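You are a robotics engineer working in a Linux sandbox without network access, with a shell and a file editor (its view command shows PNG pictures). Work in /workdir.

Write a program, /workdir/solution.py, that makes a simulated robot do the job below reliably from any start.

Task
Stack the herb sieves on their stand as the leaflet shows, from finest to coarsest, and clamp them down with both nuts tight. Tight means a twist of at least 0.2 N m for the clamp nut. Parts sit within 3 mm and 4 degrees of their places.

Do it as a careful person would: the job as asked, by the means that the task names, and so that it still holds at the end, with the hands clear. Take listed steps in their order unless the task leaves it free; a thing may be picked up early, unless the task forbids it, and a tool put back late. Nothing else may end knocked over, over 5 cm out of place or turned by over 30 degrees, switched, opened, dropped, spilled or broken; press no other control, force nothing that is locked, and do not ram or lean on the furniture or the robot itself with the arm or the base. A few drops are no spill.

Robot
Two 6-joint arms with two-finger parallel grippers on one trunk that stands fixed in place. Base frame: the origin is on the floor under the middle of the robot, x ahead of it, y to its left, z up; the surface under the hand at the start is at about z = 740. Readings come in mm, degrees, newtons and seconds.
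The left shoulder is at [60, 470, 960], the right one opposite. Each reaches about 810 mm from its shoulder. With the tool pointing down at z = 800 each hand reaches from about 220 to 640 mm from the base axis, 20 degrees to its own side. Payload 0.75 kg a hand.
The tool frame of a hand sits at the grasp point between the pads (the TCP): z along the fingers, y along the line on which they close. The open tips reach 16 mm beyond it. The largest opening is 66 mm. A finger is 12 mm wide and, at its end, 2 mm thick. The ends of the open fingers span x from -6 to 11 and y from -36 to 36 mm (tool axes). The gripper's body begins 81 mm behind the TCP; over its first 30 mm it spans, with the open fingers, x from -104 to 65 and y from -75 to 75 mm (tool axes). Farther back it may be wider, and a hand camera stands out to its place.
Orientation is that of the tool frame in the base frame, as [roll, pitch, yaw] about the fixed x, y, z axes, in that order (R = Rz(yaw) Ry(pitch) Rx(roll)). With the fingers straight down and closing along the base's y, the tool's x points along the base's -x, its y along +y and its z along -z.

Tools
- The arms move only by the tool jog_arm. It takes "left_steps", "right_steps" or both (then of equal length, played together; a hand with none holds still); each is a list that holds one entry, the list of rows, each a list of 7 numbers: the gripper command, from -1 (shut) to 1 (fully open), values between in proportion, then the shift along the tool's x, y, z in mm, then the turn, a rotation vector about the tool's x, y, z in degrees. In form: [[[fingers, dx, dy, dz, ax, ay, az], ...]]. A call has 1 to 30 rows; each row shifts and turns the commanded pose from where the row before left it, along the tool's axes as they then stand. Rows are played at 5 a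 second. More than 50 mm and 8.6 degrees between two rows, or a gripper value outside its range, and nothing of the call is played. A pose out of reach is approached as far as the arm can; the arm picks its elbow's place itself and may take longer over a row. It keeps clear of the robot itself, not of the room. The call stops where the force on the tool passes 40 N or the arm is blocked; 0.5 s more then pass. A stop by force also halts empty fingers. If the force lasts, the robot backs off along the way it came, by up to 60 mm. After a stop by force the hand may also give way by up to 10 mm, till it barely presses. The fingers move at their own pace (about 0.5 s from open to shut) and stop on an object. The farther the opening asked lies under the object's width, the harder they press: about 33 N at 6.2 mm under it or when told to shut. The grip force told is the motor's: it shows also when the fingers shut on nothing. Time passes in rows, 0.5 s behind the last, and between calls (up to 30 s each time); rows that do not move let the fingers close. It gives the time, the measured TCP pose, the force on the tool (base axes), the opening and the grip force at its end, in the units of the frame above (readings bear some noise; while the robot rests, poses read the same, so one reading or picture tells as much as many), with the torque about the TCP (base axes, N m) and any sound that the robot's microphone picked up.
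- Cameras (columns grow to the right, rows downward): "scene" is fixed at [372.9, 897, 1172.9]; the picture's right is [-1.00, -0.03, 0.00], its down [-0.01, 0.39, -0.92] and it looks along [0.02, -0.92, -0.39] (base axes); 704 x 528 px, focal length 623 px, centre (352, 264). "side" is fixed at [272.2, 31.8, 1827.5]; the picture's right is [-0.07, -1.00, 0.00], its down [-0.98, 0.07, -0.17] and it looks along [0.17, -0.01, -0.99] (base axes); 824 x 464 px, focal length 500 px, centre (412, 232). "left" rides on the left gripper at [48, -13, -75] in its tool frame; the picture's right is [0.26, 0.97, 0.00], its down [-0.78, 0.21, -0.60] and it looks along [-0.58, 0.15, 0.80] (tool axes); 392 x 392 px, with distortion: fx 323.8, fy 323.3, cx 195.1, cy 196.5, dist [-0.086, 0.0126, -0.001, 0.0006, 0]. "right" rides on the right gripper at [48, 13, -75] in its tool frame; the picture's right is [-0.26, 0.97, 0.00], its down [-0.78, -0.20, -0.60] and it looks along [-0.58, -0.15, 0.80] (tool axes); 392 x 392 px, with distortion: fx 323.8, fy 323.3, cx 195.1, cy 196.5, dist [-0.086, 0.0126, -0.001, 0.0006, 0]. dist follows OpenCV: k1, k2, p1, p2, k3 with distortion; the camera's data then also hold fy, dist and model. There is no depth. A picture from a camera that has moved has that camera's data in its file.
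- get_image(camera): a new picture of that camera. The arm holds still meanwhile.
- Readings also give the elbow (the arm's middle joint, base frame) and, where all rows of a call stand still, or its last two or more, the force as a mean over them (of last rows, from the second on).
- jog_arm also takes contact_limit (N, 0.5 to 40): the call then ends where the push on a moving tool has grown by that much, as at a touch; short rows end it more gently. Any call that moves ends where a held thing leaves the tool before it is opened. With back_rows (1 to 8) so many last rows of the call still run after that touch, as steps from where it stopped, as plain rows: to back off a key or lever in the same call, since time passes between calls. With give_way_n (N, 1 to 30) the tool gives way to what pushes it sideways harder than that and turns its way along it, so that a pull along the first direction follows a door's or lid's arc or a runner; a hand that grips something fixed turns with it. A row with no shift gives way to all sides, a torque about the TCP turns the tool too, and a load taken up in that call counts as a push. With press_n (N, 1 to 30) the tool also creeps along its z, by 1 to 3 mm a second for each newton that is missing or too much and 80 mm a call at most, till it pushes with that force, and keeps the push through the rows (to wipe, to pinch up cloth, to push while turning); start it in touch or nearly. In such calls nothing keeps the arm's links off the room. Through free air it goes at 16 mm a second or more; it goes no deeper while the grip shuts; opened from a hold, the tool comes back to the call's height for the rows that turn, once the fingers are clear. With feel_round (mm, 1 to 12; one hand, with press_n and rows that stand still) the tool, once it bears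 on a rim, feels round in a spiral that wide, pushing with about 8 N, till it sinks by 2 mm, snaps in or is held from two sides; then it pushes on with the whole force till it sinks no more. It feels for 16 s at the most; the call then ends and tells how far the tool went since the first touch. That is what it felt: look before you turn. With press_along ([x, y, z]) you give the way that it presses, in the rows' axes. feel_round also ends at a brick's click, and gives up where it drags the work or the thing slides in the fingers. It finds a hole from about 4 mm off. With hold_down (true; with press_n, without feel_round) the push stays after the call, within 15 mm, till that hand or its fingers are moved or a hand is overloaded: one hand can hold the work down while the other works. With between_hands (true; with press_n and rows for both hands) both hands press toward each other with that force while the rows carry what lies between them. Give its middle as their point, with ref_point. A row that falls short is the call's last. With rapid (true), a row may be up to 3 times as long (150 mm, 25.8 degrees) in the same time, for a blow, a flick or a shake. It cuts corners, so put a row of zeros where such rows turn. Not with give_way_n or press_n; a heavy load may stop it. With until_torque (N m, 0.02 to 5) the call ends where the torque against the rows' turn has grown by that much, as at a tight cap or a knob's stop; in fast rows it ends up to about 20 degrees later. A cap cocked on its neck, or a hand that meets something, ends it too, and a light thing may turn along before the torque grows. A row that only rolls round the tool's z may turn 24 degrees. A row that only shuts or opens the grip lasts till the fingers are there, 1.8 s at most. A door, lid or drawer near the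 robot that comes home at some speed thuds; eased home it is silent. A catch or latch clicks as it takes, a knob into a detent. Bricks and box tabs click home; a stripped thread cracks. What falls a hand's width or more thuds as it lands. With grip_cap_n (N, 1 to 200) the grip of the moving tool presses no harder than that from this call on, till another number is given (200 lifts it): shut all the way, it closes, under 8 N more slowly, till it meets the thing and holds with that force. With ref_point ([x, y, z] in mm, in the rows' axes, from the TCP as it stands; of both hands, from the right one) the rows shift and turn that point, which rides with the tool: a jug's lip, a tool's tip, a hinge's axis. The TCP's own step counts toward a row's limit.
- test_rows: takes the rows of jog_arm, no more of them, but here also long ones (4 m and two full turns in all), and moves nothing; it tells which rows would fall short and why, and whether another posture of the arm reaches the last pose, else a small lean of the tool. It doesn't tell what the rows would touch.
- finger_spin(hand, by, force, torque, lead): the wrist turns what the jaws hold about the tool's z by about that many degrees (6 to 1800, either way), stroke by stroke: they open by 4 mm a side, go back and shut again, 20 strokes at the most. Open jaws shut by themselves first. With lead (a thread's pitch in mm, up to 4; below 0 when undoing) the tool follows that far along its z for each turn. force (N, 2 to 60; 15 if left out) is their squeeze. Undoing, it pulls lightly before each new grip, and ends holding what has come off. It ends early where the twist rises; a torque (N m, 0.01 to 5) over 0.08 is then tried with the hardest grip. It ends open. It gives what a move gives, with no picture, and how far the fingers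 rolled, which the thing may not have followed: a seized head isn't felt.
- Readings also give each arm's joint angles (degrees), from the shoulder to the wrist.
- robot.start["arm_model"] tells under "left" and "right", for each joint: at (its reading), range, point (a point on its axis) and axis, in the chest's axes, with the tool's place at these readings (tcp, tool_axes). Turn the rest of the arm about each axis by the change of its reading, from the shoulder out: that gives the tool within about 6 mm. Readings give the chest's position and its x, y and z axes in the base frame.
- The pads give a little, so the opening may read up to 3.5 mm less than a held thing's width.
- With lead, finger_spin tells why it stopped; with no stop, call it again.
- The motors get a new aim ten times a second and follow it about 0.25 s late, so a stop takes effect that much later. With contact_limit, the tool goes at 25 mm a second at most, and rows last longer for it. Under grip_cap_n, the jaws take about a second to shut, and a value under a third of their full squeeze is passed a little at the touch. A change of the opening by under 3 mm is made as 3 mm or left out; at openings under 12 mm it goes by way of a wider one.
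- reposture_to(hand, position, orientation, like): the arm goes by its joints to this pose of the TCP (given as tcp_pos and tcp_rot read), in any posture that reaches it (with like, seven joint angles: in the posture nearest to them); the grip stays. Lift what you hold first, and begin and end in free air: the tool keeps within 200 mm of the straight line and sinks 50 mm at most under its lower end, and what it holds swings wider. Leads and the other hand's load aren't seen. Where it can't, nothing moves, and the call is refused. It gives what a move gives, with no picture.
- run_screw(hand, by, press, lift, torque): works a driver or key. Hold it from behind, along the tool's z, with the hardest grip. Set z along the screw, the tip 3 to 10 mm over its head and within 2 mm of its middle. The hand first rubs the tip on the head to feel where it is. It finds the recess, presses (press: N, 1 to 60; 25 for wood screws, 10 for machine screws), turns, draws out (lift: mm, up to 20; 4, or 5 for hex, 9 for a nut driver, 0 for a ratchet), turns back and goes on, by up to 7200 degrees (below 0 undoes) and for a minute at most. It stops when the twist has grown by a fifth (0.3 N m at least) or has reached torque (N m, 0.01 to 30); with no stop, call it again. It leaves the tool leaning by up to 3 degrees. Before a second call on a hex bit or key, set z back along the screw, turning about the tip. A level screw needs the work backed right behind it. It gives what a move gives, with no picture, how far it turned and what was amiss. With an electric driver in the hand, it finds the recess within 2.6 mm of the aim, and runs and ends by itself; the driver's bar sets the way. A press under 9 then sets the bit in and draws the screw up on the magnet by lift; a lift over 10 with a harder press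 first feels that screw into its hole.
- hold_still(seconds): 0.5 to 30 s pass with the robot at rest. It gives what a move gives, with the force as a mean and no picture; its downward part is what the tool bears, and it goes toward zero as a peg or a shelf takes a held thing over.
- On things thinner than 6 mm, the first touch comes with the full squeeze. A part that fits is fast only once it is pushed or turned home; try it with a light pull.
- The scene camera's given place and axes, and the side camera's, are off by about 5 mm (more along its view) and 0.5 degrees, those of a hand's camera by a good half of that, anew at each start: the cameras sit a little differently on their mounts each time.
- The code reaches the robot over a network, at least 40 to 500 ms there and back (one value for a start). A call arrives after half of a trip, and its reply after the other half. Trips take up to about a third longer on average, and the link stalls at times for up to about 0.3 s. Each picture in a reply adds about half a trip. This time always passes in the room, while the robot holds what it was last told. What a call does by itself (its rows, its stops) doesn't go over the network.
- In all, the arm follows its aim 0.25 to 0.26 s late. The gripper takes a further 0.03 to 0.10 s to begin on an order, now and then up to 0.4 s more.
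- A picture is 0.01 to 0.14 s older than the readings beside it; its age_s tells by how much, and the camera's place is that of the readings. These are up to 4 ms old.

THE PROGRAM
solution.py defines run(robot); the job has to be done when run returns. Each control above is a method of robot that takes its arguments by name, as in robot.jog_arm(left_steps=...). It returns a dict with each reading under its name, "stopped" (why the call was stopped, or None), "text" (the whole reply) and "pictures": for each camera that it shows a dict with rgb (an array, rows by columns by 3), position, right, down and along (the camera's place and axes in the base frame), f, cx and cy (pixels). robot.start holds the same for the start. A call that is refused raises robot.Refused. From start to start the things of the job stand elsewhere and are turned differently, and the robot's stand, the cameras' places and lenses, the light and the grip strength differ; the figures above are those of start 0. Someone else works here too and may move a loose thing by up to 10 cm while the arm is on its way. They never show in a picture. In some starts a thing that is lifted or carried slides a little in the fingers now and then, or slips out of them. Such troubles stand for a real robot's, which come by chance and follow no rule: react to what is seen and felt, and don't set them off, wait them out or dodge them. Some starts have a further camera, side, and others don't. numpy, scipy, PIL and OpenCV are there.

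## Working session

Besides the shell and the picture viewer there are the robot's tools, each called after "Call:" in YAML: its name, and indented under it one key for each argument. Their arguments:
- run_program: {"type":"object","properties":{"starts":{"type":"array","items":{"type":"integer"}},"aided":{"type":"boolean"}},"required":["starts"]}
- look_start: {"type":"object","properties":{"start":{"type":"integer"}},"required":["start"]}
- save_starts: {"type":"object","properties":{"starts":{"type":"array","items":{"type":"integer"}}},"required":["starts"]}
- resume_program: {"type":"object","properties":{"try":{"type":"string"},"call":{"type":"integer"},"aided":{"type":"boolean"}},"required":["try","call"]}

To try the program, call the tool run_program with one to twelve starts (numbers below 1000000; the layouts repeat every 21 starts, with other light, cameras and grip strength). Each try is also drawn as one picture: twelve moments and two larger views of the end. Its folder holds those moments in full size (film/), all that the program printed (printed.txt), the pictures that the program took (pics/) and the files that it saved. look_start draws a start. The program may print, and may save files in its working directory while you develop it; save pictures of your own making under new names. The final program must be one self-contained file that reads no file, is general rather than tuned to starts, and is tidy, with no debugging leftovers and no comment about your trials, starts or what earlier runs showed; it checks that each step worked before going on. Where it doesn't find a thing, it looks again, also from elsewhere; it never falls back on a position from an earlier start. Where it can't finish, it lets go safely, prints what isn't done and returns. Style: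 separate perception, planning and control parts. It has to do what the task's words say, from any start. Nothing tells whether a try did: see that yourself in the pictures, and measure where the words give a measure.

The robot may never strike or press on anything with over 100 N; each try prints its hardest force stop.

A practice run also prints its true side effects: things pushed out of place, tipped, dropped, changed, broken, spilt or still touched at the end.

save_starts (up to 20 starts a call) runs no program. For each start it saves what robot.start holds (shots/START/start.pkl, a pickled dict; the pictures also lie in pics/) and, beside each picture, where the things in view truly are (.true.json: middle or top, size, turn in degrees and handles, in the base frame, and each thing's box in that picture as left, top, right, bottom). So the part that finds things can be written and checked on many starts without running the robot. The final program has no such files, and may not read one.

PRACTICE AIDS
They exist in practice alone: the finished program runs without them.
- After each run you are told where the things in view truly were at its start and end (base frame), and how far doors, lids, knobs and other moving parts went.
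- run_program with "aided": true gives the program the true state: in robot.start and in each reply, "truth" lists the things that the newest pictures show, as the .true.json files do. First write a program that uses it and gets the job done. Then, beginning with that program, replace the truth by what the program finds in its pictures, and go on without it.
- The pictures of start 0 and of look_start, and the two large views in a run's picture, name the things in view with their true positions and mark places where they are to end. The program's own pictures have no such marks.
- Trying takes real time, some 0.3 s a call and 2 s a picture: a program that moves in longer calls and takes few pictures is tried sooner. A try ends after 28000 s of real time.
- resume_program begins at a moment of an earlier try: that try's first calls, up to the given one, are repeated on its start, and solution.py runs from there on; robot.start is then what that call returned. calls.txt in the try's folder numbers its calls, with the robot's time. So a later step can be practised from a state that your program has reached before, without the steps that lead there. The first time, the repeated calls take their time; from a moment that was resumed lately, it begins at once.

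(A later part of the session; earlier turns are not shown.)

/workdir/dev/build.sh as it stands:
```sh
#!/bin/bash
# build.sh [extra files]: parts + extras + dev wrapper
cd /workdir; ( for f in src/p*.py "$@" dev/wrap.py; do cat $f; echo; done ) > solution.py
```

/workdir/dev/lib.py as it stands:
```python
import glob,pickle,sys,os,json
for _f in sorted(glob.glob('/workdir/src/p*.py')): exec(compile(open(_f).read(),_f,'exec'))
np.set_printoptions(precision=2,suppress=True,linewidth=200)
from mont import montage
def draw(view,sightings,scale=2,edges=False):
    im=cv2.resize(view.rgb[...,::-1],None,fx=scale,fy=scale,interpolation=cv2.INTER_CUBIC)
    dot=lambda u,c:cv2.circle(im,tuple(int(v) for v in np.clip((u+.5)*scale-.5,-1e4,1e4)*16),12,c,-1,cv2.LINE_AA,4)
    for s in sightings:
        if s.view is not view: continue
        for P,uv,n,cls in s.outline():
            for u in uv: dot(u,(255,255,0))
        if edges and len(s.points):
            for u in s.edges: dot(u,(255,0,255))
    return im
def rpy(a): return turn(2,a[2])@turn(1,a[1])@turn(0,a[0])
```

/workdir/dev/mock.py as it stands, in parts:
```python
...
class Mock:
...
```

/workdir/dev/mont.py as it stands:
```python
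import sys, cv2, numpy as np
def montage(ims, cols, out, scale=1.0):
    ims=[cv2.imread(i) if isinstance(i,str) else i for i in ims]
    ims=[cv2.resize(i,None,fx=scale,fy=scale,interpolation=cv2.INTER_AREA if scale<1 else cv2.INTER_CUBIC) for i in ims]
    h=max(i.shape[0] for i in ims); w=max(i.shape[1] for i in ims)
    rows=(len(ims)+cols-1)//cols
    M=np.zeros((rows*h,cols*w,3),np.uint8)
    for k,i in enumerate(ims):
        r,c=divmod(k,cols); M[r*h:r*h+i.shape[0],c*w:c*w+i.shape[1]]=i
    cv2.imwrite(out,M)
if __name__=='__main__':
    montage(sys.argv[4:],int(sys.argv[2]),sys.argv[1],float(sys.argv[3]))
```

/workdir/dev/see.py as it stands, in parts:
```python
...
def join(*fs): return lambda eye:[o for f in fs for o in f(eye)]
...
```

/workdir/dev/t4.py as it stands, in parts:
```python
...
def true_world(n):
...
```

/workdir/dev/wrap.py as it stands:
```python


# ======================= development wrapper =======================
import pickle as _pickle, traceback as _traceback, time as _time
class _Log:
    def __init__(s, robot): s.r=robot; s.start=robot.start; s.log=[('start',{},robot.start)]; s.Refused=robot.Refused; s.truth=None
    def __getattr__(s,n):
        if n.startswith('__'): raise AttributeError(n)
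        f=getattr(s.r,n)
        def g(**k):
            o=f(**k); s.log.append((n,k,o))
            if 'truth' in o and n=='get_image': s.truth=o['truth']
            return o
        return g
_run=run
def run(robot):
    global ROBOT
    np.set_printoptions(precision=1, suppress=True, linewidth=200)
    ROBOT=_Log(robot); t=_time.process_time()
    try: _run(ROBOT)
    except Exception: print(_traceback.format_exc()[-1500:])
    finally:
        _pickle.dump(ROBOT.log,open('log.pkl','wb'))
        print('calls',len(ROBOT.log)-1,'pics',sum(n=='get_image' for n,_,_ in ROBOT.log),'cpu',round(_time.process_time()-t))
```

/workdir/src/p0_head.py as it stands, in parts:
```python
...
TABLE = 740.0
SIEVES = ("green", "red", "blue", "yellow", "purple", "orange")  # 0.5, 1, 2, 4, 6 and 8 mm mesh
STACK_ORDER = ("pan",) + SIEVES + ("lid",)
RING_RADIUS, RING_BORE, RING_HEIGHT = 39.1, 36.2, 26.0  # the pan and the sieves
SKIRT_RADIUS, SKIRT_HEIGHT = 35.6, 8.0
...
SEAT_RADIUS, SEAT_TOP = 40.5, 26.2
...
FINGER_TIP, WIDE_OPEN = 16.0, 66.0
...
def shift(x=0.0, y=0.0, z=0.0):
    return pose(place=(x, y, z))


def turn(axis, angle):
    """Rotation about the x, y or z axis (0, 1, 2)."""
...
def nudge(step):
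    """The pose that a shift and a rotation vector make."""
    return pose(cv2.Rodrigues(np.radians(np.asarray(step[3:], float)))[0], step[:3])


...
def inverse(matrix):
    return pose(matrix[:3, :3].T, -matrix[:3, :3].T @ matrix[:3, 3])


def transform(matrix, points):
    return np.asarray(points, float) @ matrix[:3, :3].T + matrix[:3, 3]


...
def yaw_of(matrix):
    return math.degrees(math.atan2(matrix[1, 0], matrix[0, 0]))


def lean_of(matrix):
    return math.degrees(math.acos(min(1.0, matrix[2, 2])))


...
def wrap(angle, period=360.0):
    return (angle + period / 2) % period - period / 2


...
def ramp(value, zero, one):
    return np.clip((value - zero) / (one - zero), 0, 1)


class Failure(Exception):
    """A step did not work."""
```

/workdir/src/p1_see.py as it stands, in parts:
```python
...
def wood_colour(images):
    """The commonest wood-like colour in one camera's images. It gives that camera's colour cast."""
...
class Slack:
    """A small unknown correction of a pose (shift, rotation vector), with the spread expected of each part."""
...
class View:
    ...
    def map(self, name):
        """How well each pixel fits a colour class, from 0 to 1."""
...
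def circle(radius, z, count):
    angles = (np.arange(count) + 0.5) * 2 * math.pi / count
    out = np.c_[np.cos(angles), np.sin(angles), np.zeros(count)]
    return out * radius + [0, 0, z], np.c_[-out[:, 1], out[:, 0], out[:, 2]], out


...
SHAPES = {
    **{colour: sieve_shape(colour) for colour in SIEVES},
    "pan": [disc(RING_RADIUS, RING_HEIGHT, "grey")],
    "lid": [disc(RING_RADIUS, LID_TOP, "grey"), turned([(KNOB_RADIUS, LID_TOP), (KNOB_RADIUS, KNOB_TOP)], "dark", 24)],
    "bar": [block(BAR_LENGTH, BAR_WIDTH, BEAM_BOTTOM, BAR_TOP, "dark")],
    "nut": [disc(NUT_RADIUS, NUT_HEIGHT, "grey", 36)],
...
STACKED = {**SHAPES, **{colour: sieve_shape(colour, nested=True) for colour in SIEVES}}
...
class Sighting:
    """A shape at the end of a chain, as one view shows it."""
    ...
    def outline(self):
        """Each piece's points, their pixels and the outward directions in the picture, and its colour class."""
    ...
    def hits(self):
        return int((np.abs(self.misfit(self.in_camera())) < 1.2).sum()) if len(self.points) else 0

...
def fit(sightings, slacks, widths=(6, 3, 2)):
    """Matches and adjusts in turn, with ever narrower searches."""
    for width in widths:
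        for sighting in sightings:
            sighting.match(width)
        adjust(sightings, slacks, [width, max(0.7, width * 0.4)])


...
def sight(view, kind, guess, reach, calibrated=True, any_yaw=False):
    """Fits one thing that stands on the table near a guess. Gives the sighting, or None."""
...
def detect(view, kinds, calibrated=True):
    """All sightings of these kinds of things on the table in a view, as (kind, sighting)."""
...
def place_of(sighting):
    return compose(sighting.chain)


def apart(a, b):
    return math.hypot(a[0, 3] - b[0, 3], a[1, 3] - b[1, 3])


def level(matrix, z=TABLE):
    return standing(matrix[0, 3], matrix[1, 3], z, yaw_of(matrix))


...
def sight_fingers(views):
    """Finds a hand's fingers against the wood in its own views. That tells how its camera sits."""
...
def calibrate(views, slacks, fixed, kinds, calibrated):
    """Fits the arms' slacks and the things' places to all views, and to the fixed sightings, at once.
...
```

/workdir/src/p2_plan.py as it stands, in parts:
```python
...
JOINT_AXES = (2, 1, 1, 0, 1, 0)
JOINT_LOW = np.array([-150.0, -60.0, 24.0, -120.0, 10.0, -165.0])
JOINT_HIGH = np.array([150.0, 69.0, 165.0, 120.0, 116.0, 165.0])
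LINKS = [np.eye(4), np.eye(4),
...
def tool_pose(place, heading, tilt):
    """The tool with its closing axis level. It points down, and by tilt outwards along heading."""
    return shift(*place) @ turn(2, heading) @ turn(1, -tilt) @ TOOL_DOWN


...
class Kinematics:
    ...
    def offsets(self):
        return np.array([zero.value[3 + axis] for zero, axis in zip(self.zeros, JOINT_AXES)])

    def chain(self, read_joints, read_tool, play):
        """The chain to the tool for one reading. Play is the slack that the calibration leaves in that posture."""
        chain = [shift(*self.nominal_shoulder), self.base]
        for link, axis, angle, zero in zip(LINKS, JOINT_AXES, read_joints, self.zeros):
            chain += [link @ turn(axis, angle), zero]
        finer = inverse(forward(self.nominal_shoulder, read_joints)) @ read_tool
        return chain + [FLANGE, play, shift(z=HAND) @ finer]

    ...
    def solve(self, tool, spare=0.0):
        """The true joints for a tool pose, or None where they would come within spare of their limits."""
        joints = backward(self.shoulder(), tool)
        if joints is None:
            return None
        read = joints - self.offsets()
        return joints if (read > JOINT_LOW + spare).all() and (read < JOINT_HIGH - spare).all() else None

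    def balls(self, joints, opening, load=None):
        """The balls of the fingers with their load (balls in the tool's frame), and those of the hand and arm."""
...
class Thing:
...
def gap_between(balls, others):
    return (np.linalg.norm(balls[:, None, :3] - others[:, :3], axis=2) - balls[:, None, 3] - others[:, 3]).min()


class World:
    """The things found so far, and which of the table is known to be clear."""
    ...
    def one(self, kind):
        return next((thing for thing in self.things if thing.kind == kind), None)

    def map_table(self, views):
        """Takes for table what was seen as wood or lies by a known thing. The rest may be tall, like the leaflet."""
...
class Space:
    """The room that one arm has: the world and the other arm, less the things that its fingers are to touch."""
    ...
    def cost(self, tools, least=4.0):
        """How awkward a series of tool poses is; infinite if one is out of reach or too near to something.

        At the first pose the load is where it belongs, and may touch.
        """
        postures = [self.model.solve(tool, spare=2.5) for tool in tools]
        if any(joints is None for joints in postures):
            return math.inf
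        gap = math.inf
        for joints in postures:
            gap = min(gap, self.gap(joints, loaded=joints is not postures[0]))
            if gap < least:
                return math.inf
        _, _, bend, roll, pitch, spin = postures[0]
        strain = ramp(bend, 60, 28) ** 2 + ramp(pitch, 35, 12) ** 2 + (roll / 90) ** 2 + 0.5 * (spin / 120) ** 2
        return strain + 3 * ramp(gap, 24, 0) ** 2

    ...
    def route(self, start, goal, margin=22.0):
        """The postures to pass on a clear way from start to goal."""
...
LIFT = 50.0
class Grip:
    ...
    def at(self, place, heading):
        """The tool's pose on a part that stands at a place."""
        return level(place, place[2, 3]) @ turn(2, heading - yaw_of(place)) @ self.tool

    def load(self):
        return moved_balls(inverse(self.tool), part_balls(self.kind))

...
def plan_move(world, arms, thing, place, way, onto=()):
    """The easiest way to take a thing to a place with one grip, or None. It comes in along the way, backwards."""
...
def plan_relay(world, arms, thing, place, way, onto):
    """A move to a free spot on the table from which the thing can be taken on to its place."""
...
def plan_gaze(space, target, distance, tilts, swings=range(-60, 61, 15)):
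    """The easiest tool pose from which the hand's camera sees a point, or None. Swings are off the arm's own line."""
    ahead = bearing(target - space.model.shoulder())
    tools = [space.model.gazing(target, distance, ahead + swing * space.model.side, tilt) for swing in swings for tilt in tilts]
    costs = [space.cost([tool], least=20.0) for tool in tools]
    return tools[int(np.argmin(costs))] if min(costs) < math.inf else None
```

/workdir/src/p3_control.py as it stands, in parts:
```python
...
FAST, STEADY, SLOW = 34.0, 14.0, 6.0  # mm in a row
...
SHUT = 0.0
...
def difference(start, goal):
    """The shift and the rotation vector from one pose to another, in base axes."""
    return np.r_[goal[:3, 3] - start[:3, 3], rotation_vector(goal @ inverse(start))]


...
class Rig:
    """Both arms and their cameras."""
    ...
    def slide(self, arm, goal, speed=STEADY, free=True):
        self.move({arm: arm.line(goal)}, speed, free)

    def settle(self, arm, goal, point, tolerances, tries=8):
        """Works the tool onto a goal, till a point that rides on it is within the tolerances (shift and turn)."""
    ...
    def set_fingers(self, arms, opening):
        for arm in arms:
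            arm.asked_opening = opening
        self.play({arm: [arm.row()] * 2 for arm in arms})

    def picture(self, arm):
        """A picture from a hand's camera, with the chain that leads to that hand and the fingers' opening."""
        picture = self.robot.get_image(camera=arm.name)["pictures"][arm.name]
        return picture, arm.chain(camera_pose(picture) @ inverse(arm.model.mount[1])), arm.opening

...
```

```bash
cd /workdir; python3 - <<'EOF'
s=open('src/p2_plan.py').read()
s=s.replace("JOINT_HIGH = np.array([150.0, 69.0, 165.0, 120.0, 116.0, 165.0])","JOINT_HIGH = np.array([150.0, 69.7, 165.0, 120.0, 120.0, 165.0])\nJOINT_SPARE = np.array([3.0, 0.6, 4.0, 8.0, 3.0, 8.0])  # what plans keep free for corrections")
s=s.replace("JOINT_LOW = np.array([-150.0, -60.0, 24.0, -120.0, 10.0, -165.0])","JOINT_LOW = np.array([-150.0, -60.0, 22.0, -120.0, 8.0, -165.0])")
s=s.replace("self.model.solve(tool, spare=2.5)","self.model.solve(tool, JOINT_SPARE)")
s=s.replace('''        _, _, bend, roll, pitch, spin = postures[0]
        strain = ramp(bend, 60, 28) ** 2 + ramp(pitch, 35, 12) ** 2 + (roll / 90) ** 2 + 0.5 * (spin / 120) ** 2
        return strain + 3 * ramp(gap, 24, 0) ** 2''','''        _, lift, bend, roll, pitch, spin = postures[0]
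        strain = np.array([1.4 * ramp(lift, 62, 69), ramp(bend, 60, 26), ramp(pitch, 35, 11), roll / 90, spin / 170])
        return strain @ strain + 3 * ramp(gap, 24, 0) ** 2''')
open('src/p2_plan.py','w').write(s)
EOF
cat > src/p4_job.py <<'EOF'
# ---------------------------------------------------------------------------------------------
# The job: looking
# ---------------------------------------------------------------------------------------------

SURVEY = [  # left-hand poses (place, heading, tilt) that look over the table from well above the rods
    ((300, 250, 1080), 0, -10), ((300, 130, 1060), -30, -10), ((400, 200, 1060), -30, 20), ((480, 170, 1030), 60, 10),
    ((420, 330, 1070), 0, 15), ((520, 420, 1020), -70, 20), ((420, 440, 1060), 15, -5), ((300, 470, 1080), 20, -10)]
REST = ((290, 400, 1020), 0, 10)
PITCH = RING_HEIGHT - SKIRT_HEIGHT
PAN_LEVEL = SEAT_TOP - SKIRT_HEIGHT


def mirrored(arm, place, heading, tilt):
    side = arm.model.side
    return tool_pose((place[0], place[1] * side, place[2]), heading * side, tilt)


def above(matrix, height):
    return shift(z=height) @ matrix


class Job:
    def __init__(self, robot):
        self.rig, self.world = Rig(robot), World()
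        self.arms = self.rig.arms
        self.held = {arm: None for arm in self.arms}
        self.stack = []

    def space(self, arm, others=None, touching=None):
        thing, grip = self.held[arm] or (None, None)
        others = self.rig.other(arm).balls() if others is None else others
        return Space(self.world, arm.model, others, max(arm.opening, 3), grip and grip.load(), touching, thing)

    def travel(self, arm, tool):
        """Goes to a tool pose by a clear way. The other arm makes room if it has to."""
        goal, other = arm.model.solve(tool), self.rig.other(arm)
        if goal is None:
            raise Failure(f"the {arm.name} arm cannot reach far enough")
        self.make_room(other, np.vstack(arm.model.balls(goal, WIDE_OPEN)))
        for joints in self.space(arm).route(arm.joints(), goal):
            self.rig.move({arm: [joints]}, FAST * (0.7 if self.held[arm] else 1))

    def make_room(self, arm, balls):
        if gap_between(arm.balls(), balls) < 30:
            for joints in self.space(arm).route(arm.joints(), arm.model.solve(mirrored(arm, *REST))):
                self.rig.move({arm: [joints]})

    def survey(self):
        """Looks over the table with both hands, finds the things and calibrates the arms on them."""
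        taken = {arm: [] for arm in self.arms}
        for look in SURVEY:
            self.rig.move({arm: [arm.model.solve(mirrored(arm, *look))] for arm in self.arms})
            for arm in self.arms:
                taken[arm].append(self.rig.picture(arm))
        views, fingers, slacks = [], [], []
        for arm in self.arms:
            arm.wood = wood_colour([picture["rgb"] for picture, _, _ in taken[arm]])
            views += [self.rig.view(arm, picture) for picture in taken[arm]]
            fingers.append(sight_fingers(views[-len(SURVEY):]))
            slacks += arm.model.slacks() + fingers[-1].chain[-1:]
        calibrate(views, slacks, fingers, SIEVES, calibrated=False)
        for closer in (True, False):
            self.world.things = [Thing(kind, place) for kind, place, _ in calibrate(views, slacks, fingers, SHAPES, True)]
            self.world.map_table(views)
            if closer:
                views += [view for arm in self.arms for view in self.close_views(arm)]

    def close_views(self, arm):
        """Views of the nearest things from low down and from all sides, in postures like those of the work."""
        things = [thing for thing in self.world.things if thing.kind in SIEVES + ("stand",)]
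        things.sort(key=lambda thing: np.linalg.norm(thing.place[:3, 3] - [450, 150 * arm.model.side, TABLE]))
        looks = [((0, 10), (-60, -45)), ((35, 45), (30, 45)), ((0, 10), (45, 60)), ((35, 45), (-45, -30)), ((20, 30), (-15, 0, 15))]
        views = []
        for tilts, swings in looks:
            for thing in things[len(views) % 3:][:4]:
                tool = plan_gaze(self.space(arm), thing.place[:3, 3] + [0, 0, 20], 210, tilts, swings)
                if tool is not None:
                    self.travel(arm, tool)
                    views.append(self.rig.view(arm))
                    break
        self.travel(arm, mirrored(arm, *REST))
        return views

    def spot(self, arm, thing):
        """Looks for a thing on the table from where the hand is, and notes its place."""
        view = self.rig.view(arm)
        sighting = sight(view, thing.kind, thing.place, 12)
        if not sighting:
            others = [other for other in self.world.things if other is not thing and other.kind == thing.kind]
            seen = [s for _, s in detect(view, [thing.kind]) if all(apart(place_of(s), other.place) > 20 for other in others)]
            sighting = max(seen, key=Sighting.hits, default=None)
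        if sighting:
            thing.place = level(place_of(sighting))
        return bool(sighting)

    def search(self, thing):
        """Looks for a thing round its last place, then all over the table."""
        arms = sorted(self.arms, key=lambda arm: -arm.model.side * thing.place[1, 3])
        for arm in arms:
            self.rig.set_fingers([arm], WIDE_OPEN)
            tools = [plan_gaze(self.space(arm), thing.place[:3, 3], 340, (0, 15, 30), swings) for swings in ((-45, -30), (0,), (30, 45))]
            for tool in [tool for tool in tools if tool is not None] + [mirrored(arm, *look) for look in SURVEY]:
                self.travel(arm, tool)
                if self.spot(arm, thing):
                    return
        raise Failure(f"the {thing.kind} is not to be found")

    # -----------------------------------------------------------------------------------------
    # The job: taking and setting down
    # -----------------------------------------------------------------------------------------

    def take(self, thing, move):
        """Grips a thing on the table and lifts it."""
        arm, grip, planned = move.arm, move.grip, thing.place
        self.rig.set_fingers([arm], grip.opening)
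        self.travel(arm, above(move.pick, LIFT))
        if not self.spot(arm, thing):
            self.search(thing)
            raise Failure(f"the {thing.kind} was not in its place")
        if apart(thing.place, planned) > 12:
            raise Failure(f"the {thing.kind} has moved")
        turned_by = wrap(yaw_of(thing.place) - yaw_of(planned), 180) * (thing.kind == "bar")
        tool = grip.at(thing.place, yaw_of(move.pick @ inverse(grip.tool)) + turned_by)
        self.rig.slide(arm, above(tool, 22))
        self.rig.settle(arm, above(tool, 22), np.eye(4), (1.5, 1.5, 3, 2, 2, 2), 3)
        self.rig.slide(arm, tool, SLOW)
        self.rig.settle(arm, tool, np.eye(4), (1.0, 1.0, 1.2, 1.2, 1.2, 1.2), 4)
        self.rig.set_fingers([arm], SHUT)
        self.held[arm] = thing, grip
        self.check_grip(arm)
        self.rig.slide(arm, above(tool, LIFT))
        self.check_grip(arm)

    def check_grip(self, arm):
        thing, grip = self.held[arm]
        if not max(1.0, grip.width - 4) < arm.opening < grip.width + 3:
            raise Failure(f"the {arm.name} hand does not hold the {thing.kind}")

    def in_hand(self, arm, view):
        """The held part as the hand's own camera shows it."""
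        thing, grip = self.held[arm]
        sighting = Sighting(view, SHAPES[thing.kind], view.hand + [Slack(2.5, 0.7, 2.5, 2, 5, 2), inverse(grip.tool)])
        fit([sighting], sighting.chain[-2:-1], (20, 12, 6, 3, 2))
        return sighting

    def let_go(self, arm, opening):
        self.rig.set_fingers([arm], opening)
        self.held[arm] = None
        self.rig.slide(arm, above(arm.tool(), 22), SLOW)

    def set_down(self, move):
        """Stands the held thing on the table."""
        arm, (thing, grip) = move.arm, self.held[move.arm]
        self.travel(arm, above(move.drop, LIFT))
        self.check_grip(arm)
        holding = inverse(arm.tool()) @ place_of(self.in_hand(arm, self.rig.view(arm)))
        thing.place = level(move.drop @ holding)
        tool = thing.place @ inverse(holding)
        self.rig.slide(arm, above(tool, 8))
        self.rig.settle(arm, above(tool, 8), holding, (3, 3, 1.5, 1.5, 1.5, 5), 3)
        self.rig.slide(arm, above(tool, -1), SLOW, free=False)
        self.let_go(arm, grip.opening)
        self.rig.slide(arm, above(move.drop, LIFT))

    # -----------------------------------------------------------------------------------------
    # The job: stacking
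    # -----------------------------------------------------------------------------------------

    def top(self):
        return self.stack[-1] if self.stack else self.world.one("stand")

    def next_place(self):
        top = self.top()
        return level(top.place, TABLE + PAN_LEVEL + PITCH * len(self.stack))

    def post_watcher(self, watcher, move, target):
        """Brings the free hand to where it sees the target from the side, clear of the working arm's way."""
        model = move.arm.model
        way = [model.solve(tool) for tool in [move.drop] + move.waypoints()]
        others = np.vstack([balls for joints in way for balls in model.balls(joints, move.grip.opening, move.grip.load())])
        self.rig.set_fingers([watcher], WIDE_OPEN)
        for distance in (190, 220, 260, 320):
            tool = plan_gaze(self.space(watcher, others), target, distance, (30, 38), range(-40, 41, 10))
            if tool is not None:
                self.travel(watcher, tool)
                return
        raise Failure("there is no place from which to watch the stack")

    def sight_top(self, watcher):
        """Finds the top of the stack, or the empty stand, in a new view."""
        top, view = self.top(), self.rig.view(watcher)
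        shape = STACKED[top.kind]
        slack = Slack(3, 3, 0.7, 0.3, 0.3, 2 * (top.kind == "stand"))
        sighting = Sighting(view, shape, [top.place, slack])
        fit([sighting], [slack], (10, 6, 3, 2))
        report("top", top.kind, [sighting], top.place @ nudge(slack.value))
        return sighting

    def measure(self, arm, top):
        """Fits the held part and the top of the stack to new views from both hands. Gives the part's pose on the tool."""
        own, watched = self.rig.view(arm), self.rig.view(self.rig.other(arm))
        part = self.in_hand(arm, own)
        sightings = [part, Sighting(watched, part.shape, part.chain), top]
        sightings += [Sighting(view, top.shape, top.chain) for view in (own, watched)]
        fit(sightings, [part.chain[-2], top.chain[-1], own.hand[-2], watched.hand[-2]], (6, 4, 2, 2))
        report("held", self.held[arm][0].kind, sightings, place_of(part), self.top().kind, place_of(top))
        return inverse(arm.tool()) @ place_of(part), place_of(part)

    def nest(self, move):
        """Brings the held part in between the rods and lowers it into the top of the stack."""
        arm, watcher, (thing, grip) = move.arm, self.rig.other(move.arm), self.held[move.arm]
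        self.post_watcher(watcher, move, self.next_place()[:3, 3] + [0, 0, 12])
        top = self.sight_top(watcher)
        waypoints = move.waypoints()[::-1]
        self.travel(arm, waypoints[0])
        self.check_grip(arm)
        self.rig.move({arm: [arm.model.solve(tool) for tool in waypoints[1:]]}, STEADY)
        self.check_grip(arm)
        for attempt in range(3):
            holding, _ = self.measure(arm, top)
            self.top().place = level(place_of(top), self.top().place[2, 3])
            place = self.next_place()
            place[2, 3] += top.chain[-1].value[2]
            place = place @ turn(2, yaw_of(move.drop @ holding) - yaw_of(place))
            tool = place @ inverse(holding)
            self.rig.slide(arm, above(tool, SKIRT_HEIGHT + 4), SLOW)
            self.rig.settle(arm, above(tool, SKIRT_HEIGHT + 3), holding, (0.6, 0.6, 1.5, 1.0, 1.0, 4))
            self.rig.slide(arm, above(tool, -1), SLOW / 2, free=False)
            self.check_grip(arm)
            _, reached = self.measure(arm, top)
            print("   off", difference(place, reached), arm.tool()[2, 3] - tool[2, 3])
            if reached[2, 3] - place[2, 3] < 3.5 and lean_of(reached) < 3.5:
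                break
            self.rig.slide(arm, above(tool, 22), SLOW)
        else:
            raise Failure(f"the {thing.kind} does not go in")
        self.let_go(arm, grip.opening - 6)
        self.rig.move({arm: [arm.model.solve(tool) for tool in waypoints[-2::-1]]}, STEADY)
        thing.place = self.next_place()
        self.stack.append(thing)
        self.sight_top(watcher)

    def add(self, kind):
        """Adds one part to the stack."""
        thing, stand = self.world.one(kind), self.world.one("stand")
        front = stand.place[:3, 1] * -np.sign(stand.place[0, 1])
        way = [(0, 0, 22), front * 55 + [0, 0, 25], front * 110 + [0, 0, 30]]
        arguments = (self.world, self.arms, thing, self.next_place(), way, self.stack + [stand])
        move = plan_move(*arguments)
        if not move:
            move = plan_relay(*arguments)
            self.take(thing, move)
            self.set_down(move)
            move = plan_move(*arguments)
        print(kind, move.arm.name, move.grip.tilt, move.grip.side)
        self.take(thing, move)
        self.nest(move)


def run(robot):
    job = begin(robot)
    for kind in STACK_ORDER[len(job.stack):]:
        job.add(kind)
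        checkpoint(job)
EOF
cat >> dev/wrap.py <<'EOF'
_NAME={'pan':'catch pan','lid':'sieve lid','bar':'clamp bar','nut':'clamp nut','stand':'sieve stand',**{c:c+' sieve' for c in SIEVES}}
_MID={'pan':13,'lid':13.5,'bar':15.5,'nut':9,'stand':107,**{c:13 for c in SIEVES}}
def _true(kind,place):
    c=transform(place,[0,0,_MID[kind]]); T=[t for t in ROBOT.truth or [] if t['name']==_NAME[kind]]
    if not T: return None,None
    t=min(T,key=lambda t:np.linalg.norm(c-t['centre'])); return c-t['centre'],t
def report(tag,kind,sightings,place,kind2=None,place2=None):
    e,t=_true(kind,place); line=f'  {tag} {kind} '+' '.join(f'{s.hits()}/{s.expected}' for s in sightings)
    if kind2:
        e2,t2=_true(kind2,place2); line+=f' rel {place[:3,3]-place2[:3,3]} lean {lean_of(place):.1f}'
        if t and t2: line+=f' | err {e-e2} tilt {t["tilt"]}'
    elif t: line+=f' | err {e} at {t["centre"]} tilt {t["tilt"]}'
    print(line); views=list(dict.fromkeys(s.view for s in sightings)); ims=[]
    for v in views:
        im=cv2.resize(v.rgb[...,::-1],None,fx=2,fy=2,interpolation=cv2.INTER_CUBIC)
        dot=lambda u,c:cv2.circle(im,tuple(int(x) for x in np.clip((u+.5)*2-.5,-1e4,1e4)*16),14,c,-1,cv2.LINE_AA,4)
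        for s in sightings:
            if s.view is v:
                for _,uv,_,_ in s.outline():
                    for u in uv: dot(u,(255,255,0))
                for u in (s.edges if len(s.points) else []): dot(u,(255,0,255))
        ims.append(im)
    cv2.imwrite(f'r{len(ROBOT.log)-1:04d}_{tag}_{kind}.jpg',np.hstack(ims))
def _plain(o):
    if isinstance(o,np.ndarray): return {'__a':o.tolist()}
    return o
class _P(_pickle.Pickler):
    def persistent_id(s,o):
        if o is ROBOT: return 'robot'
        if isinstance(o,type) and globals().get(o.__name__) is o: return 'c:'+o.__name__
class _U(_pickle.Unpickler):
    def persistent_load(s,i): return ROBOT if i=='robot' else globals()[i[2:]]
def checkpoint(job):
    import io,zlib
    b=io.BytesIO(); _P(b,2).dump(job); open(f'cp{len(ROBOT.log)-1:04d}.bin','wb').write(zlib.compress(b.getvalue()))
    print('checkpoint',len(ROBOT.log)-1,'t',job.rig.robot.log[-1][2].get('time'))
def begin(robot):
    import io,zlib,base64
    if 'RESUME' in globals():
        return _U(io.BytesIO(zlib.decompress(base64.b64decode(RESUME)))).load()
    job=Job(robot); job.survey(); checkpoint(job)
    print('things',' '.join(t.kind[:3] for t in job.world.things),[a.model.offsets() for a in job.arms])
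    return job
EOF
dev/build.sh; cd dev; python3 t4.py 9; cat > dry.py <<'EOF'
"""Dry run of the job with perception replaced by the truth."""
import sys,os; sys.path.insert(0,'/workdir/dev')
import mock,t4,lib,truth
from lib import *
G=lib.__dict__
def go(n):
    robot=mock.Mock(n); w,_=t4.true_world(n); job=Job(robot); job.world=w
    for a in job.arms: a.friction.state[:]=[0,.03]; a.wood=np.array([.2,-.4])
    jog=robot.jog_arm; calls=[0,0]
    def j(**k):
        o=jog(**k); calls[0]+=1; calls[1]+=max(len(v[0]) for v in k.values() if isinstance(v,list))
        for a in job.arms:
            if a.asked_opening>0: o[a.name+'_opening']=a.asked_opening
            else: o[a.name+'_opening']=job.held[a][1].width if job.held[a] else job._w
        return o
    robot.jog_arm=j
    take=job.take
    def take2(thing,move): job._w=move.grip.width; take(thing,move)
    job.take=take2; job.spot=lambda a,t:True
    class S:
        def __init__(s,c): s.chain=c
    job.rig.view=lambda a,t=None:None
    job.in_hand=lambda a,v:S([a.tool(),inverse(job.held[a][1].tool)])
    job.sight_top=lambda w:S([job.top().place,Slack(0,0,0,0,0,0)])
    job.measure=lambda a,top:(inverse(job.held[a][1].tool),a.tool()@inverse(job.held[a][1].tool))
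    G['print']=lambda *a,**k:None
    try:
        for a in job.arms: job.rig.move({a:[a.model.solve(mirrored(a,*SURVEY[-1]))]})
        v=[len(job.close_views(a)) for a in job.arms]
        for kind in STACK_ORDER: job.add(kind)
        print(n,'ok',v,calls)
    except Failure as f:
        import traceback; print(n,'FAIL',kind,f,[x.name for x in traceback.extract_tb(f.__traceback__)][1:])
for n in map(int,sys.argv[1:]): go(n)
EOF
python3 dry.py 0 2
```

```text
9 [520.  30.] pan:r46/2.5 gre:r46/2.1 red:l10/2.2 blu:r41/2.0 yel:l28/1.0 pur:l46/3.4 ora:r41/1.8 lid:r46/2.1 5
0 ok [5, 4] [144, 1158]
2 ok [5, 5] [151, 1221]
```

```bash
cd /workdir/dev; (python3 dry.py 1 3 4 5 6 7 8 9 10 11 > /tmp/o1 2>&1 &); python3 dry.py 12 13 14 15 16 17 18 19 20; sleep 15; cat /tmp/o1
```

```text
12 ok [5, 4] [174, 1424]
13 ok [5, 4] [150, 1209]
14 ok [5, 4] [148, 1180]
15 ok [5, 5] [164, 1388]
16 ok [5, 5] [167, 1278]
17 ok [5, 5] [157, 1210]
18 ok [5, 4] [156, 1241]
19 ok [5, 4] [146, 1122]
20 ok [5, 4] [146, 1113]
1 ok [4, 5] [146, 1141]
3 ok [5, 4] [150, 1184]
4 ok [5, 5] [149, 1254]
5 ok [4, 5] [163, 1351]
6 ok [5, 5] [168, 1430]
7 ok [5, 4] [148, 1146]
8 ok [5, 4] [155, 1188]
9 ok [5, 5] [156, 1230]
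10 ok [5, 5] [166, 1320]
11 ok [5, 4] [168, 1249]
```

Call:
run_program:
  starts: [0,2,5]
  aided: true

```text
start 0: the program ran to its end; ended at 128 s after 52 calls; force stops 0; side effects: none; picture: runs/013_start0/film.png
truly, at the start (base frame, mm): catch pan middle [496.0, -302.0, 753.0], turned 66.0 degrees; green sieve middle [645.0, 239.0, 753.0], turned 104.0 degrees; red sieve middle [387.0, 265.0, 753.0], turned 95.0 degrees; blue sieve middle [617.0, -189.0, 753.0], turned -161.0 degrees; yellow sieve middle [562.0, 388.0, 753.0], turned -147.0 degrees; purple sieve middle [579.0, 124.0, 753.0], turned -97.0 degrees; orange sieve middle [500.0, -180.0, 753.0], turned -90.0 degrees; sieve lid middle [386.0, -121.0, 753.0], turned 40.0 degrees; clamp bar middle [383.0, 93.0, 755.0], turned -170.0 degrees; clamp nut middle [506.0, 255.0, 749.0], turned -75.0 degrees; clamp nut middle [542.0, -394.0, 749.0], turned -166.0 degrees; sieve stand middle [570.0, -20.0, 847.0], turned -90.0 degrees
truly, at the end (base frame, mm): catch pan middle [496.0, -302.0, 753.0], turned 66.0 degrees; green sieve middle [645.0, 239.0, 753.0], turned 104.0 degrees; red sieve middle [387.0, 265.0, 753.0], turned 95.0 degrees; blue sieve middle [617.0, -189.0, 753.0], turned -161.0 degrees; yellow sieve middle [562.0, 388.0, 753.0], turned -147.0 degrees; purple sieve middle [579.0, 124.0, 753.0], turned -97.0 degrees; orange sieve middle [500.0, -180.0, 753.0], turned -90.0 degrees; sieve lid middle [386.0, -121.0, 753.0], turned 40.0 degrees; clamp bar middle [383.0, 93.0, 755.0], turned -170.0 degrees; clamp nut middle [506.0, 255.0, 749.0], turned -75.0 degrees; clamp nut middle [542.0, -394.0, 749.0], turned -166.0 degrees; sieve stand middle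 [570.0, -20.0, 847.0], turned -90.0 degrees
checkpoint 46 t 93.3
things gre red blu yel pur ora pan lid bar nut nut sta [array([-0.6,  0.2,  0.1,  2.1, -0.5, -1.4]), array([ 0.6, -0. , -0. , -1.4, -0.3,  0.8])]
pan right 41 -1
Traceback (most recent call last):
  File "solution.py", line 1528, in run
    try: _run(ROBOT)
         ~~~~^^^^^^^
  File "solution.py", line 1506, in run
    job.add(kind)
    ~~~~~~~^^^^^^
  File "solution.py", line 1499, in add
    self.take(thing, move)
    ~~~~~~~~~^^^^^^^^^^^^^
  File "solution.py", line 1362, in take
    raise Failure(f"the {thing.kind} was not in its place")
<run_path>.Failure: the pan was not in its place

calls 52 pics 27 cpu 45

start 2: the program ran to its end; ended at 225 s after 117 calls; force stops 0; side effects: sieve green is still touched; picture: runs/013_start2/film.png
truly, at the start (base frame, mm): catch pan middle [324.0, -124.0, 753.0], turned -150.0 degrees; green sieve middle [320.0, 238.0, 753.0], turned 168.0 degrees; red sieve middle [412.0, 426.0, 753.0], turned 42.0 degrees; blue sieve middle [434.0, -393.0, 753.0], turned 66.0 degrees; yellow sieve middle [641.0, 330.0, 753.0], turned -109.0 degrees; purple sieve middle [674.0, 194.0, 753.0], turned -169.0 degrees; orange sieve middle [321.0, 56.0, 753.0], turned 58.0 degrees; sieve lid middle [591.0, -227.0, 753.0], turned 108.0 degrees; clamp bar middle [420.0, 71.0, 755.0], turned -88.0 degrees; clamp nut middle [523.0, 320.0, 749.0], turned -60.0 degrees; clamp nut middle [610.0, 84.0, 749.0], turned 88.0 degrees; sieve stand middle [520.0, 80.0, 847.0], turned -90.0 degrees
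truly, at the end (base frame, mm): catch pan middle [521.0, 79.0, 772.0], turned -28.0 degrees; green sieve middle [519.0, 82.0, 806.0], turned 92.0 degrees; red sieve middle [412.0, 426.0, 753.0], turned 42.0 degrees; blue sieve middle [434.0, -393.0, 753.0], turned 66.0 degrees; yellow sieve middle [641.0, 330.0, 753.0], turned -109.0 degrees; purple sieve middle [674.0, 194.0, 753.0], turned -169.0 degrees; orange sieve middle [321.0, 56.0, 753.0], turned 58.0 degrees; sieve lid middle [591.0, -227.0, 753.0], turned 108.0 degrees; clamp bar middle [420.0, 71.0, 755.0], turned -88.0 degrees; clamp nut middle [523.0, 320.0, 749.0], turned -60.0 degrees; clamp nut middle [610.0, 84.0, 749.0], turned 88.0 degrees; sieve stand middle [520.0, 80.0, 847.0], turned -90.0 degrees; leaflet middle [792.0, -174.0, 873.0], turned -92.0 degrees
checkpoint 51 t 106.8
things gre red blu yel pur ora pan lid bar nut nut sta [array([ 0.1, -0. ,  0.2,  0.2, -1.1,  5.1]), array([-0.5, -0.3,  0.1,  2. ,  4.1, -2.4])]
pan left 41 -1
  top stand 164/208 | err [-5.1  2.2 -1. ] at [520.0, 80.0, 847.0] tilt 0
  held pan 12/15 42/72 163/208 22/84 126/208 rel [-1.6 -0.5 40.3] lean 1.7 | err [-1.1 -2.1  0.3] tilt 1
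  held pan 8/15 19/72 164/208 24/68 114/207 rel [-0.7 -3.4 20.5] lean 0.4 | err [-2.1 -3.5  1.5] tilt 1
   off [-0.4 -2.9  2.2  0.2 -0.4 -0.3] 1.3285143186834603
  top pan 21/72 | err [-5.8  1.8 -0.8] at [521.0, 80.0, 772.0] tilt 0
checkpoint 78 t None
green left 0 1
  top pan 24/72 | err [-6.2  2.3 -0.8] at [521.0, 80.0, 772.0] tilt 0
  held green 13/20 51/84 20/72 1/42 14/72 rel [ 0.8  3.4 39.9] lean 1.4 | err [0.  0.7 0.9] tilt 1
  held green 5/19 56/84 18/72 2/23 2/72 rel [-2.4 -5.9 23.4] lean 4.4 | err [-1.3 -4.   3.4] tilt 1
   off [-0.5 -5.3  5.3 -4.3  1.  -0.9] 1.643460966829707
  held green 13/20 53/84 20/72 4/30 4/72 rel [-3.4  0.8 33.4] lean 0.8 | err [-2.2 -0.2  0.4] tilt 1
  held green 5/21 30/84 17/72 3/23 1/72 rel [-0.6 -4.  28.1] lean 14.6 | err [-1.3 -0.7  7.6] tilt 1
   off [  0.7  -3.5   9.6 -14.5   1.7   0.9] 2.2435070481510593
  held green 5/18 56/84 20/72 3/35 11/72 rel [-1.5  0.1 41.4] lean 0.5 | err [-1.6 -1.9  0.4] tilt 1
  held green 17/21 58/84 18/72 2/23 4/72 rel [-2.4 -1.8 20.7] lean 3.8 | err [-3.1 -1.1  1.7] tilt 0
   off [-2.5 -2.3  2.7 -3.5  1.5  0. ] 1.4378434388074766
Traceback (most recent call last):
  File "solution.py", line 1528, in run
    try: _run(ROBOT)
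         ~~~~^^^^^^^
  File "solution.py", line 1506, in run
    job.add(kind)
    ~~~~~~~^^^^^^
  File "solution.py", line 1500, in add
    self.nest(move)
    ~~~~~~~~~^^^^^^
  File "solution.py", line 1479, in nest
    raise Failure(f"the {thing.kind} does not go in")
<run_path>.Failure: the green does not go in

calls 117 pics 47 cpu 47

start 5: the program ran to its end; ended at 214 s after 102 calls; force stops 0; side effects: sieve pan is still touched; picture: runs/013_start5/film.png
truly, at the start (base frame, mm): catch pan middle [405.0, -459.0, 753.0], turned -168.0 degrees; green sieve middle [387.0, -208.0, 753.0], turned -124.0 degrees; red sieve middle [446.0, 274.0, 753.0], turned -72.0 degrees; blue sieve middle [620.0, -418.0, 753.0], turned 175.0 degrees; yellow sieve middle [479.0, 121.0, 753.0], turned 179.0 degrees; purple sieve middle [536.0, -8.0, 753.0], turned -114.0 degrees; orange sieve middle [360.0, -335.0, 753.0], turned 150.0 degrees; sieve lid middle [493.0, -578.0, 753.0], turned -89.0 degrees; clamp bar middle [653.0, -165.0, 755.0], turned -103.0 degrees; clamp nut middle [386.0, 4.0, 749.0], turned -66.0 degrees; clamp nut middle [618.0, -292.0, 749.0], turned -114.0 degrees; sieve stand middle [520.0, -170.0, 847.0], turned -90.0 degrees
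truly, at the end (base frame, mm): catch pan middle [518.0, -166.0, 795.0], turned -75.0 degrees; green sieve middle [387.0, -208.0, 753.0], turned -124.0 degrees; red sieve middle [446.0, 274.0, 753.0], turned -72.0 degrees; blue sieve middle [620.0, -418.0, 753.0], turned 175.0 degrees; yellow sieve middle [479.0, 121.0, 753.0], turned 179.0 degrees; purple sieve middle [536.0, -8.0, 753.0], turned -114.0 degrees; orange sieve middle [360.0, -335.0, 753.0], turned 150.0 degrees; sieve lid middle [493.0, -578.0, 753.0], turned -89.0 degrees; clamp bar middle [653.0, -165.0, 755.0], turned -103.0 degrees; clamp nut middle [386.0, 4.0, 749.0], turned -66.0 degrees; clamp nut middle [618.0, -292.0, 749.0], turned -114.0 degrees; sieve stand middle [520.0, -170.0, 847.0], turned -90.0 degrees; leaflet middle [805.0, -326.0, 873.0], turned -88.0 degrees
checkpoint 46 t 107.0
things gre red blu yel pur ora pan lid bar nut nut sta [array([-0.6,  0.1,  0.1,  0.1, -0.1, -2.6]), array([ 0.8,  0. ,  0.3, -4.4, -0.1, -0.8])]
pan right 0 -1
  top stand 181/208 | err [-3.9 -5.4  1.1] at [520.0, -170.0, 847.0] tilt 0
  held pan 0/12 29/72 184/208 32/57 149/208 rel [ 2.7 -2.9 37.4] lean 1.6 | err [ 0.   0.4 -0.6] tilt 1
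  held pan 18/18 17/72 188/208 30/33 133/208 rel [-3.2  3.8 12.1] lean 12.5 | err [-3.2  1.  -8.2] tilt 1
   off [-3.2  3.9 -6.2 12.   3.3 -1.6] 0.44656406209458055
  held pan 0/13 34/72 185/208 35/47 142/208 rel [-0.7 -1.4 34.3] lean 0.6 | err [-0.3 -1.3 -0.7] tilt 1
  held pan 18/18 17/72 190/208 30/33 129/208 rel [-3.6  3.6 12.6] lean 12.7 | err [-3.3  0.9 -7.7] tilt 1
   off [-3.5  3.6 -5.8 12.   4.1 -1.3] 0.2819384367379598
  held pan 1/13 30/72 191/208 37/56 150/208 rel [ 2.1 -3.4 39.2] lean 0.5 | err [ 0.5 -4.3 -1.8] tilt 1
  held pan 18/19 15/72 188/208 32/37 130/208 rel [-5.3  9.8 18.5] lean 17.8 | err [-4.9  3.9 -4.1] tilt 7
   off [-5.1  9.9 -0.1 17.2  4.3  0. ] 5.2481151424167365
Traceback (most recent call last):
  File "solution.py", line 1528, in run
    try: _run(ROBOT)
         ~~~~^^^^^^^
  File "solution.py", line 1506, in run
    job.add(kind)
    ~~~~~~~^^^^^^
  File "solution.py", line 1500, in add
    self.nest(move)
    ~~~~~~~~~^^^^^^
  File "solution.py", line 1479, in nest
    raise Failure(f"the {thing.kind} does not go in")
<run_path>.Failure: the pan does not go in

calls 102 pics 39 cpu 44
```

```bash
cd /workdir; ls runs/013_start2/*.jpg runs/013_start5/*.jpg | xargs -n1 basename | tr '\n' ' '; f=(runs/013_start2/r*held*.jpg); python3 dev/mont.py v/a.png 1 1.0 ${f[0]} ${f[2]}; f=(runs/013_start5/r*held*.jpg); python3 dev/mont.py v/b.png 1 1.0 ${f[0]} ${f[1]}
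```

```text
r0064_top_stand.jpg r0068_held_pan.jpg r0074_held_pan.jpg r0078_top_pan.jpg r0089_top_pan.jpg r0093_held_green.jpg r0098_held_green.jpg r0101_held_green.jpg r0107_held_green.jpg r0110_held_green.jpg r0116_held_green.jpg r0059_top_stand.jpg r0064_held_pan.jpg r0076_held_pan.jpg r0079_held_pan.jpg r0089_held_pan.jpg r0092_held_pan.jpg r0101_held_pan.jpg 
```

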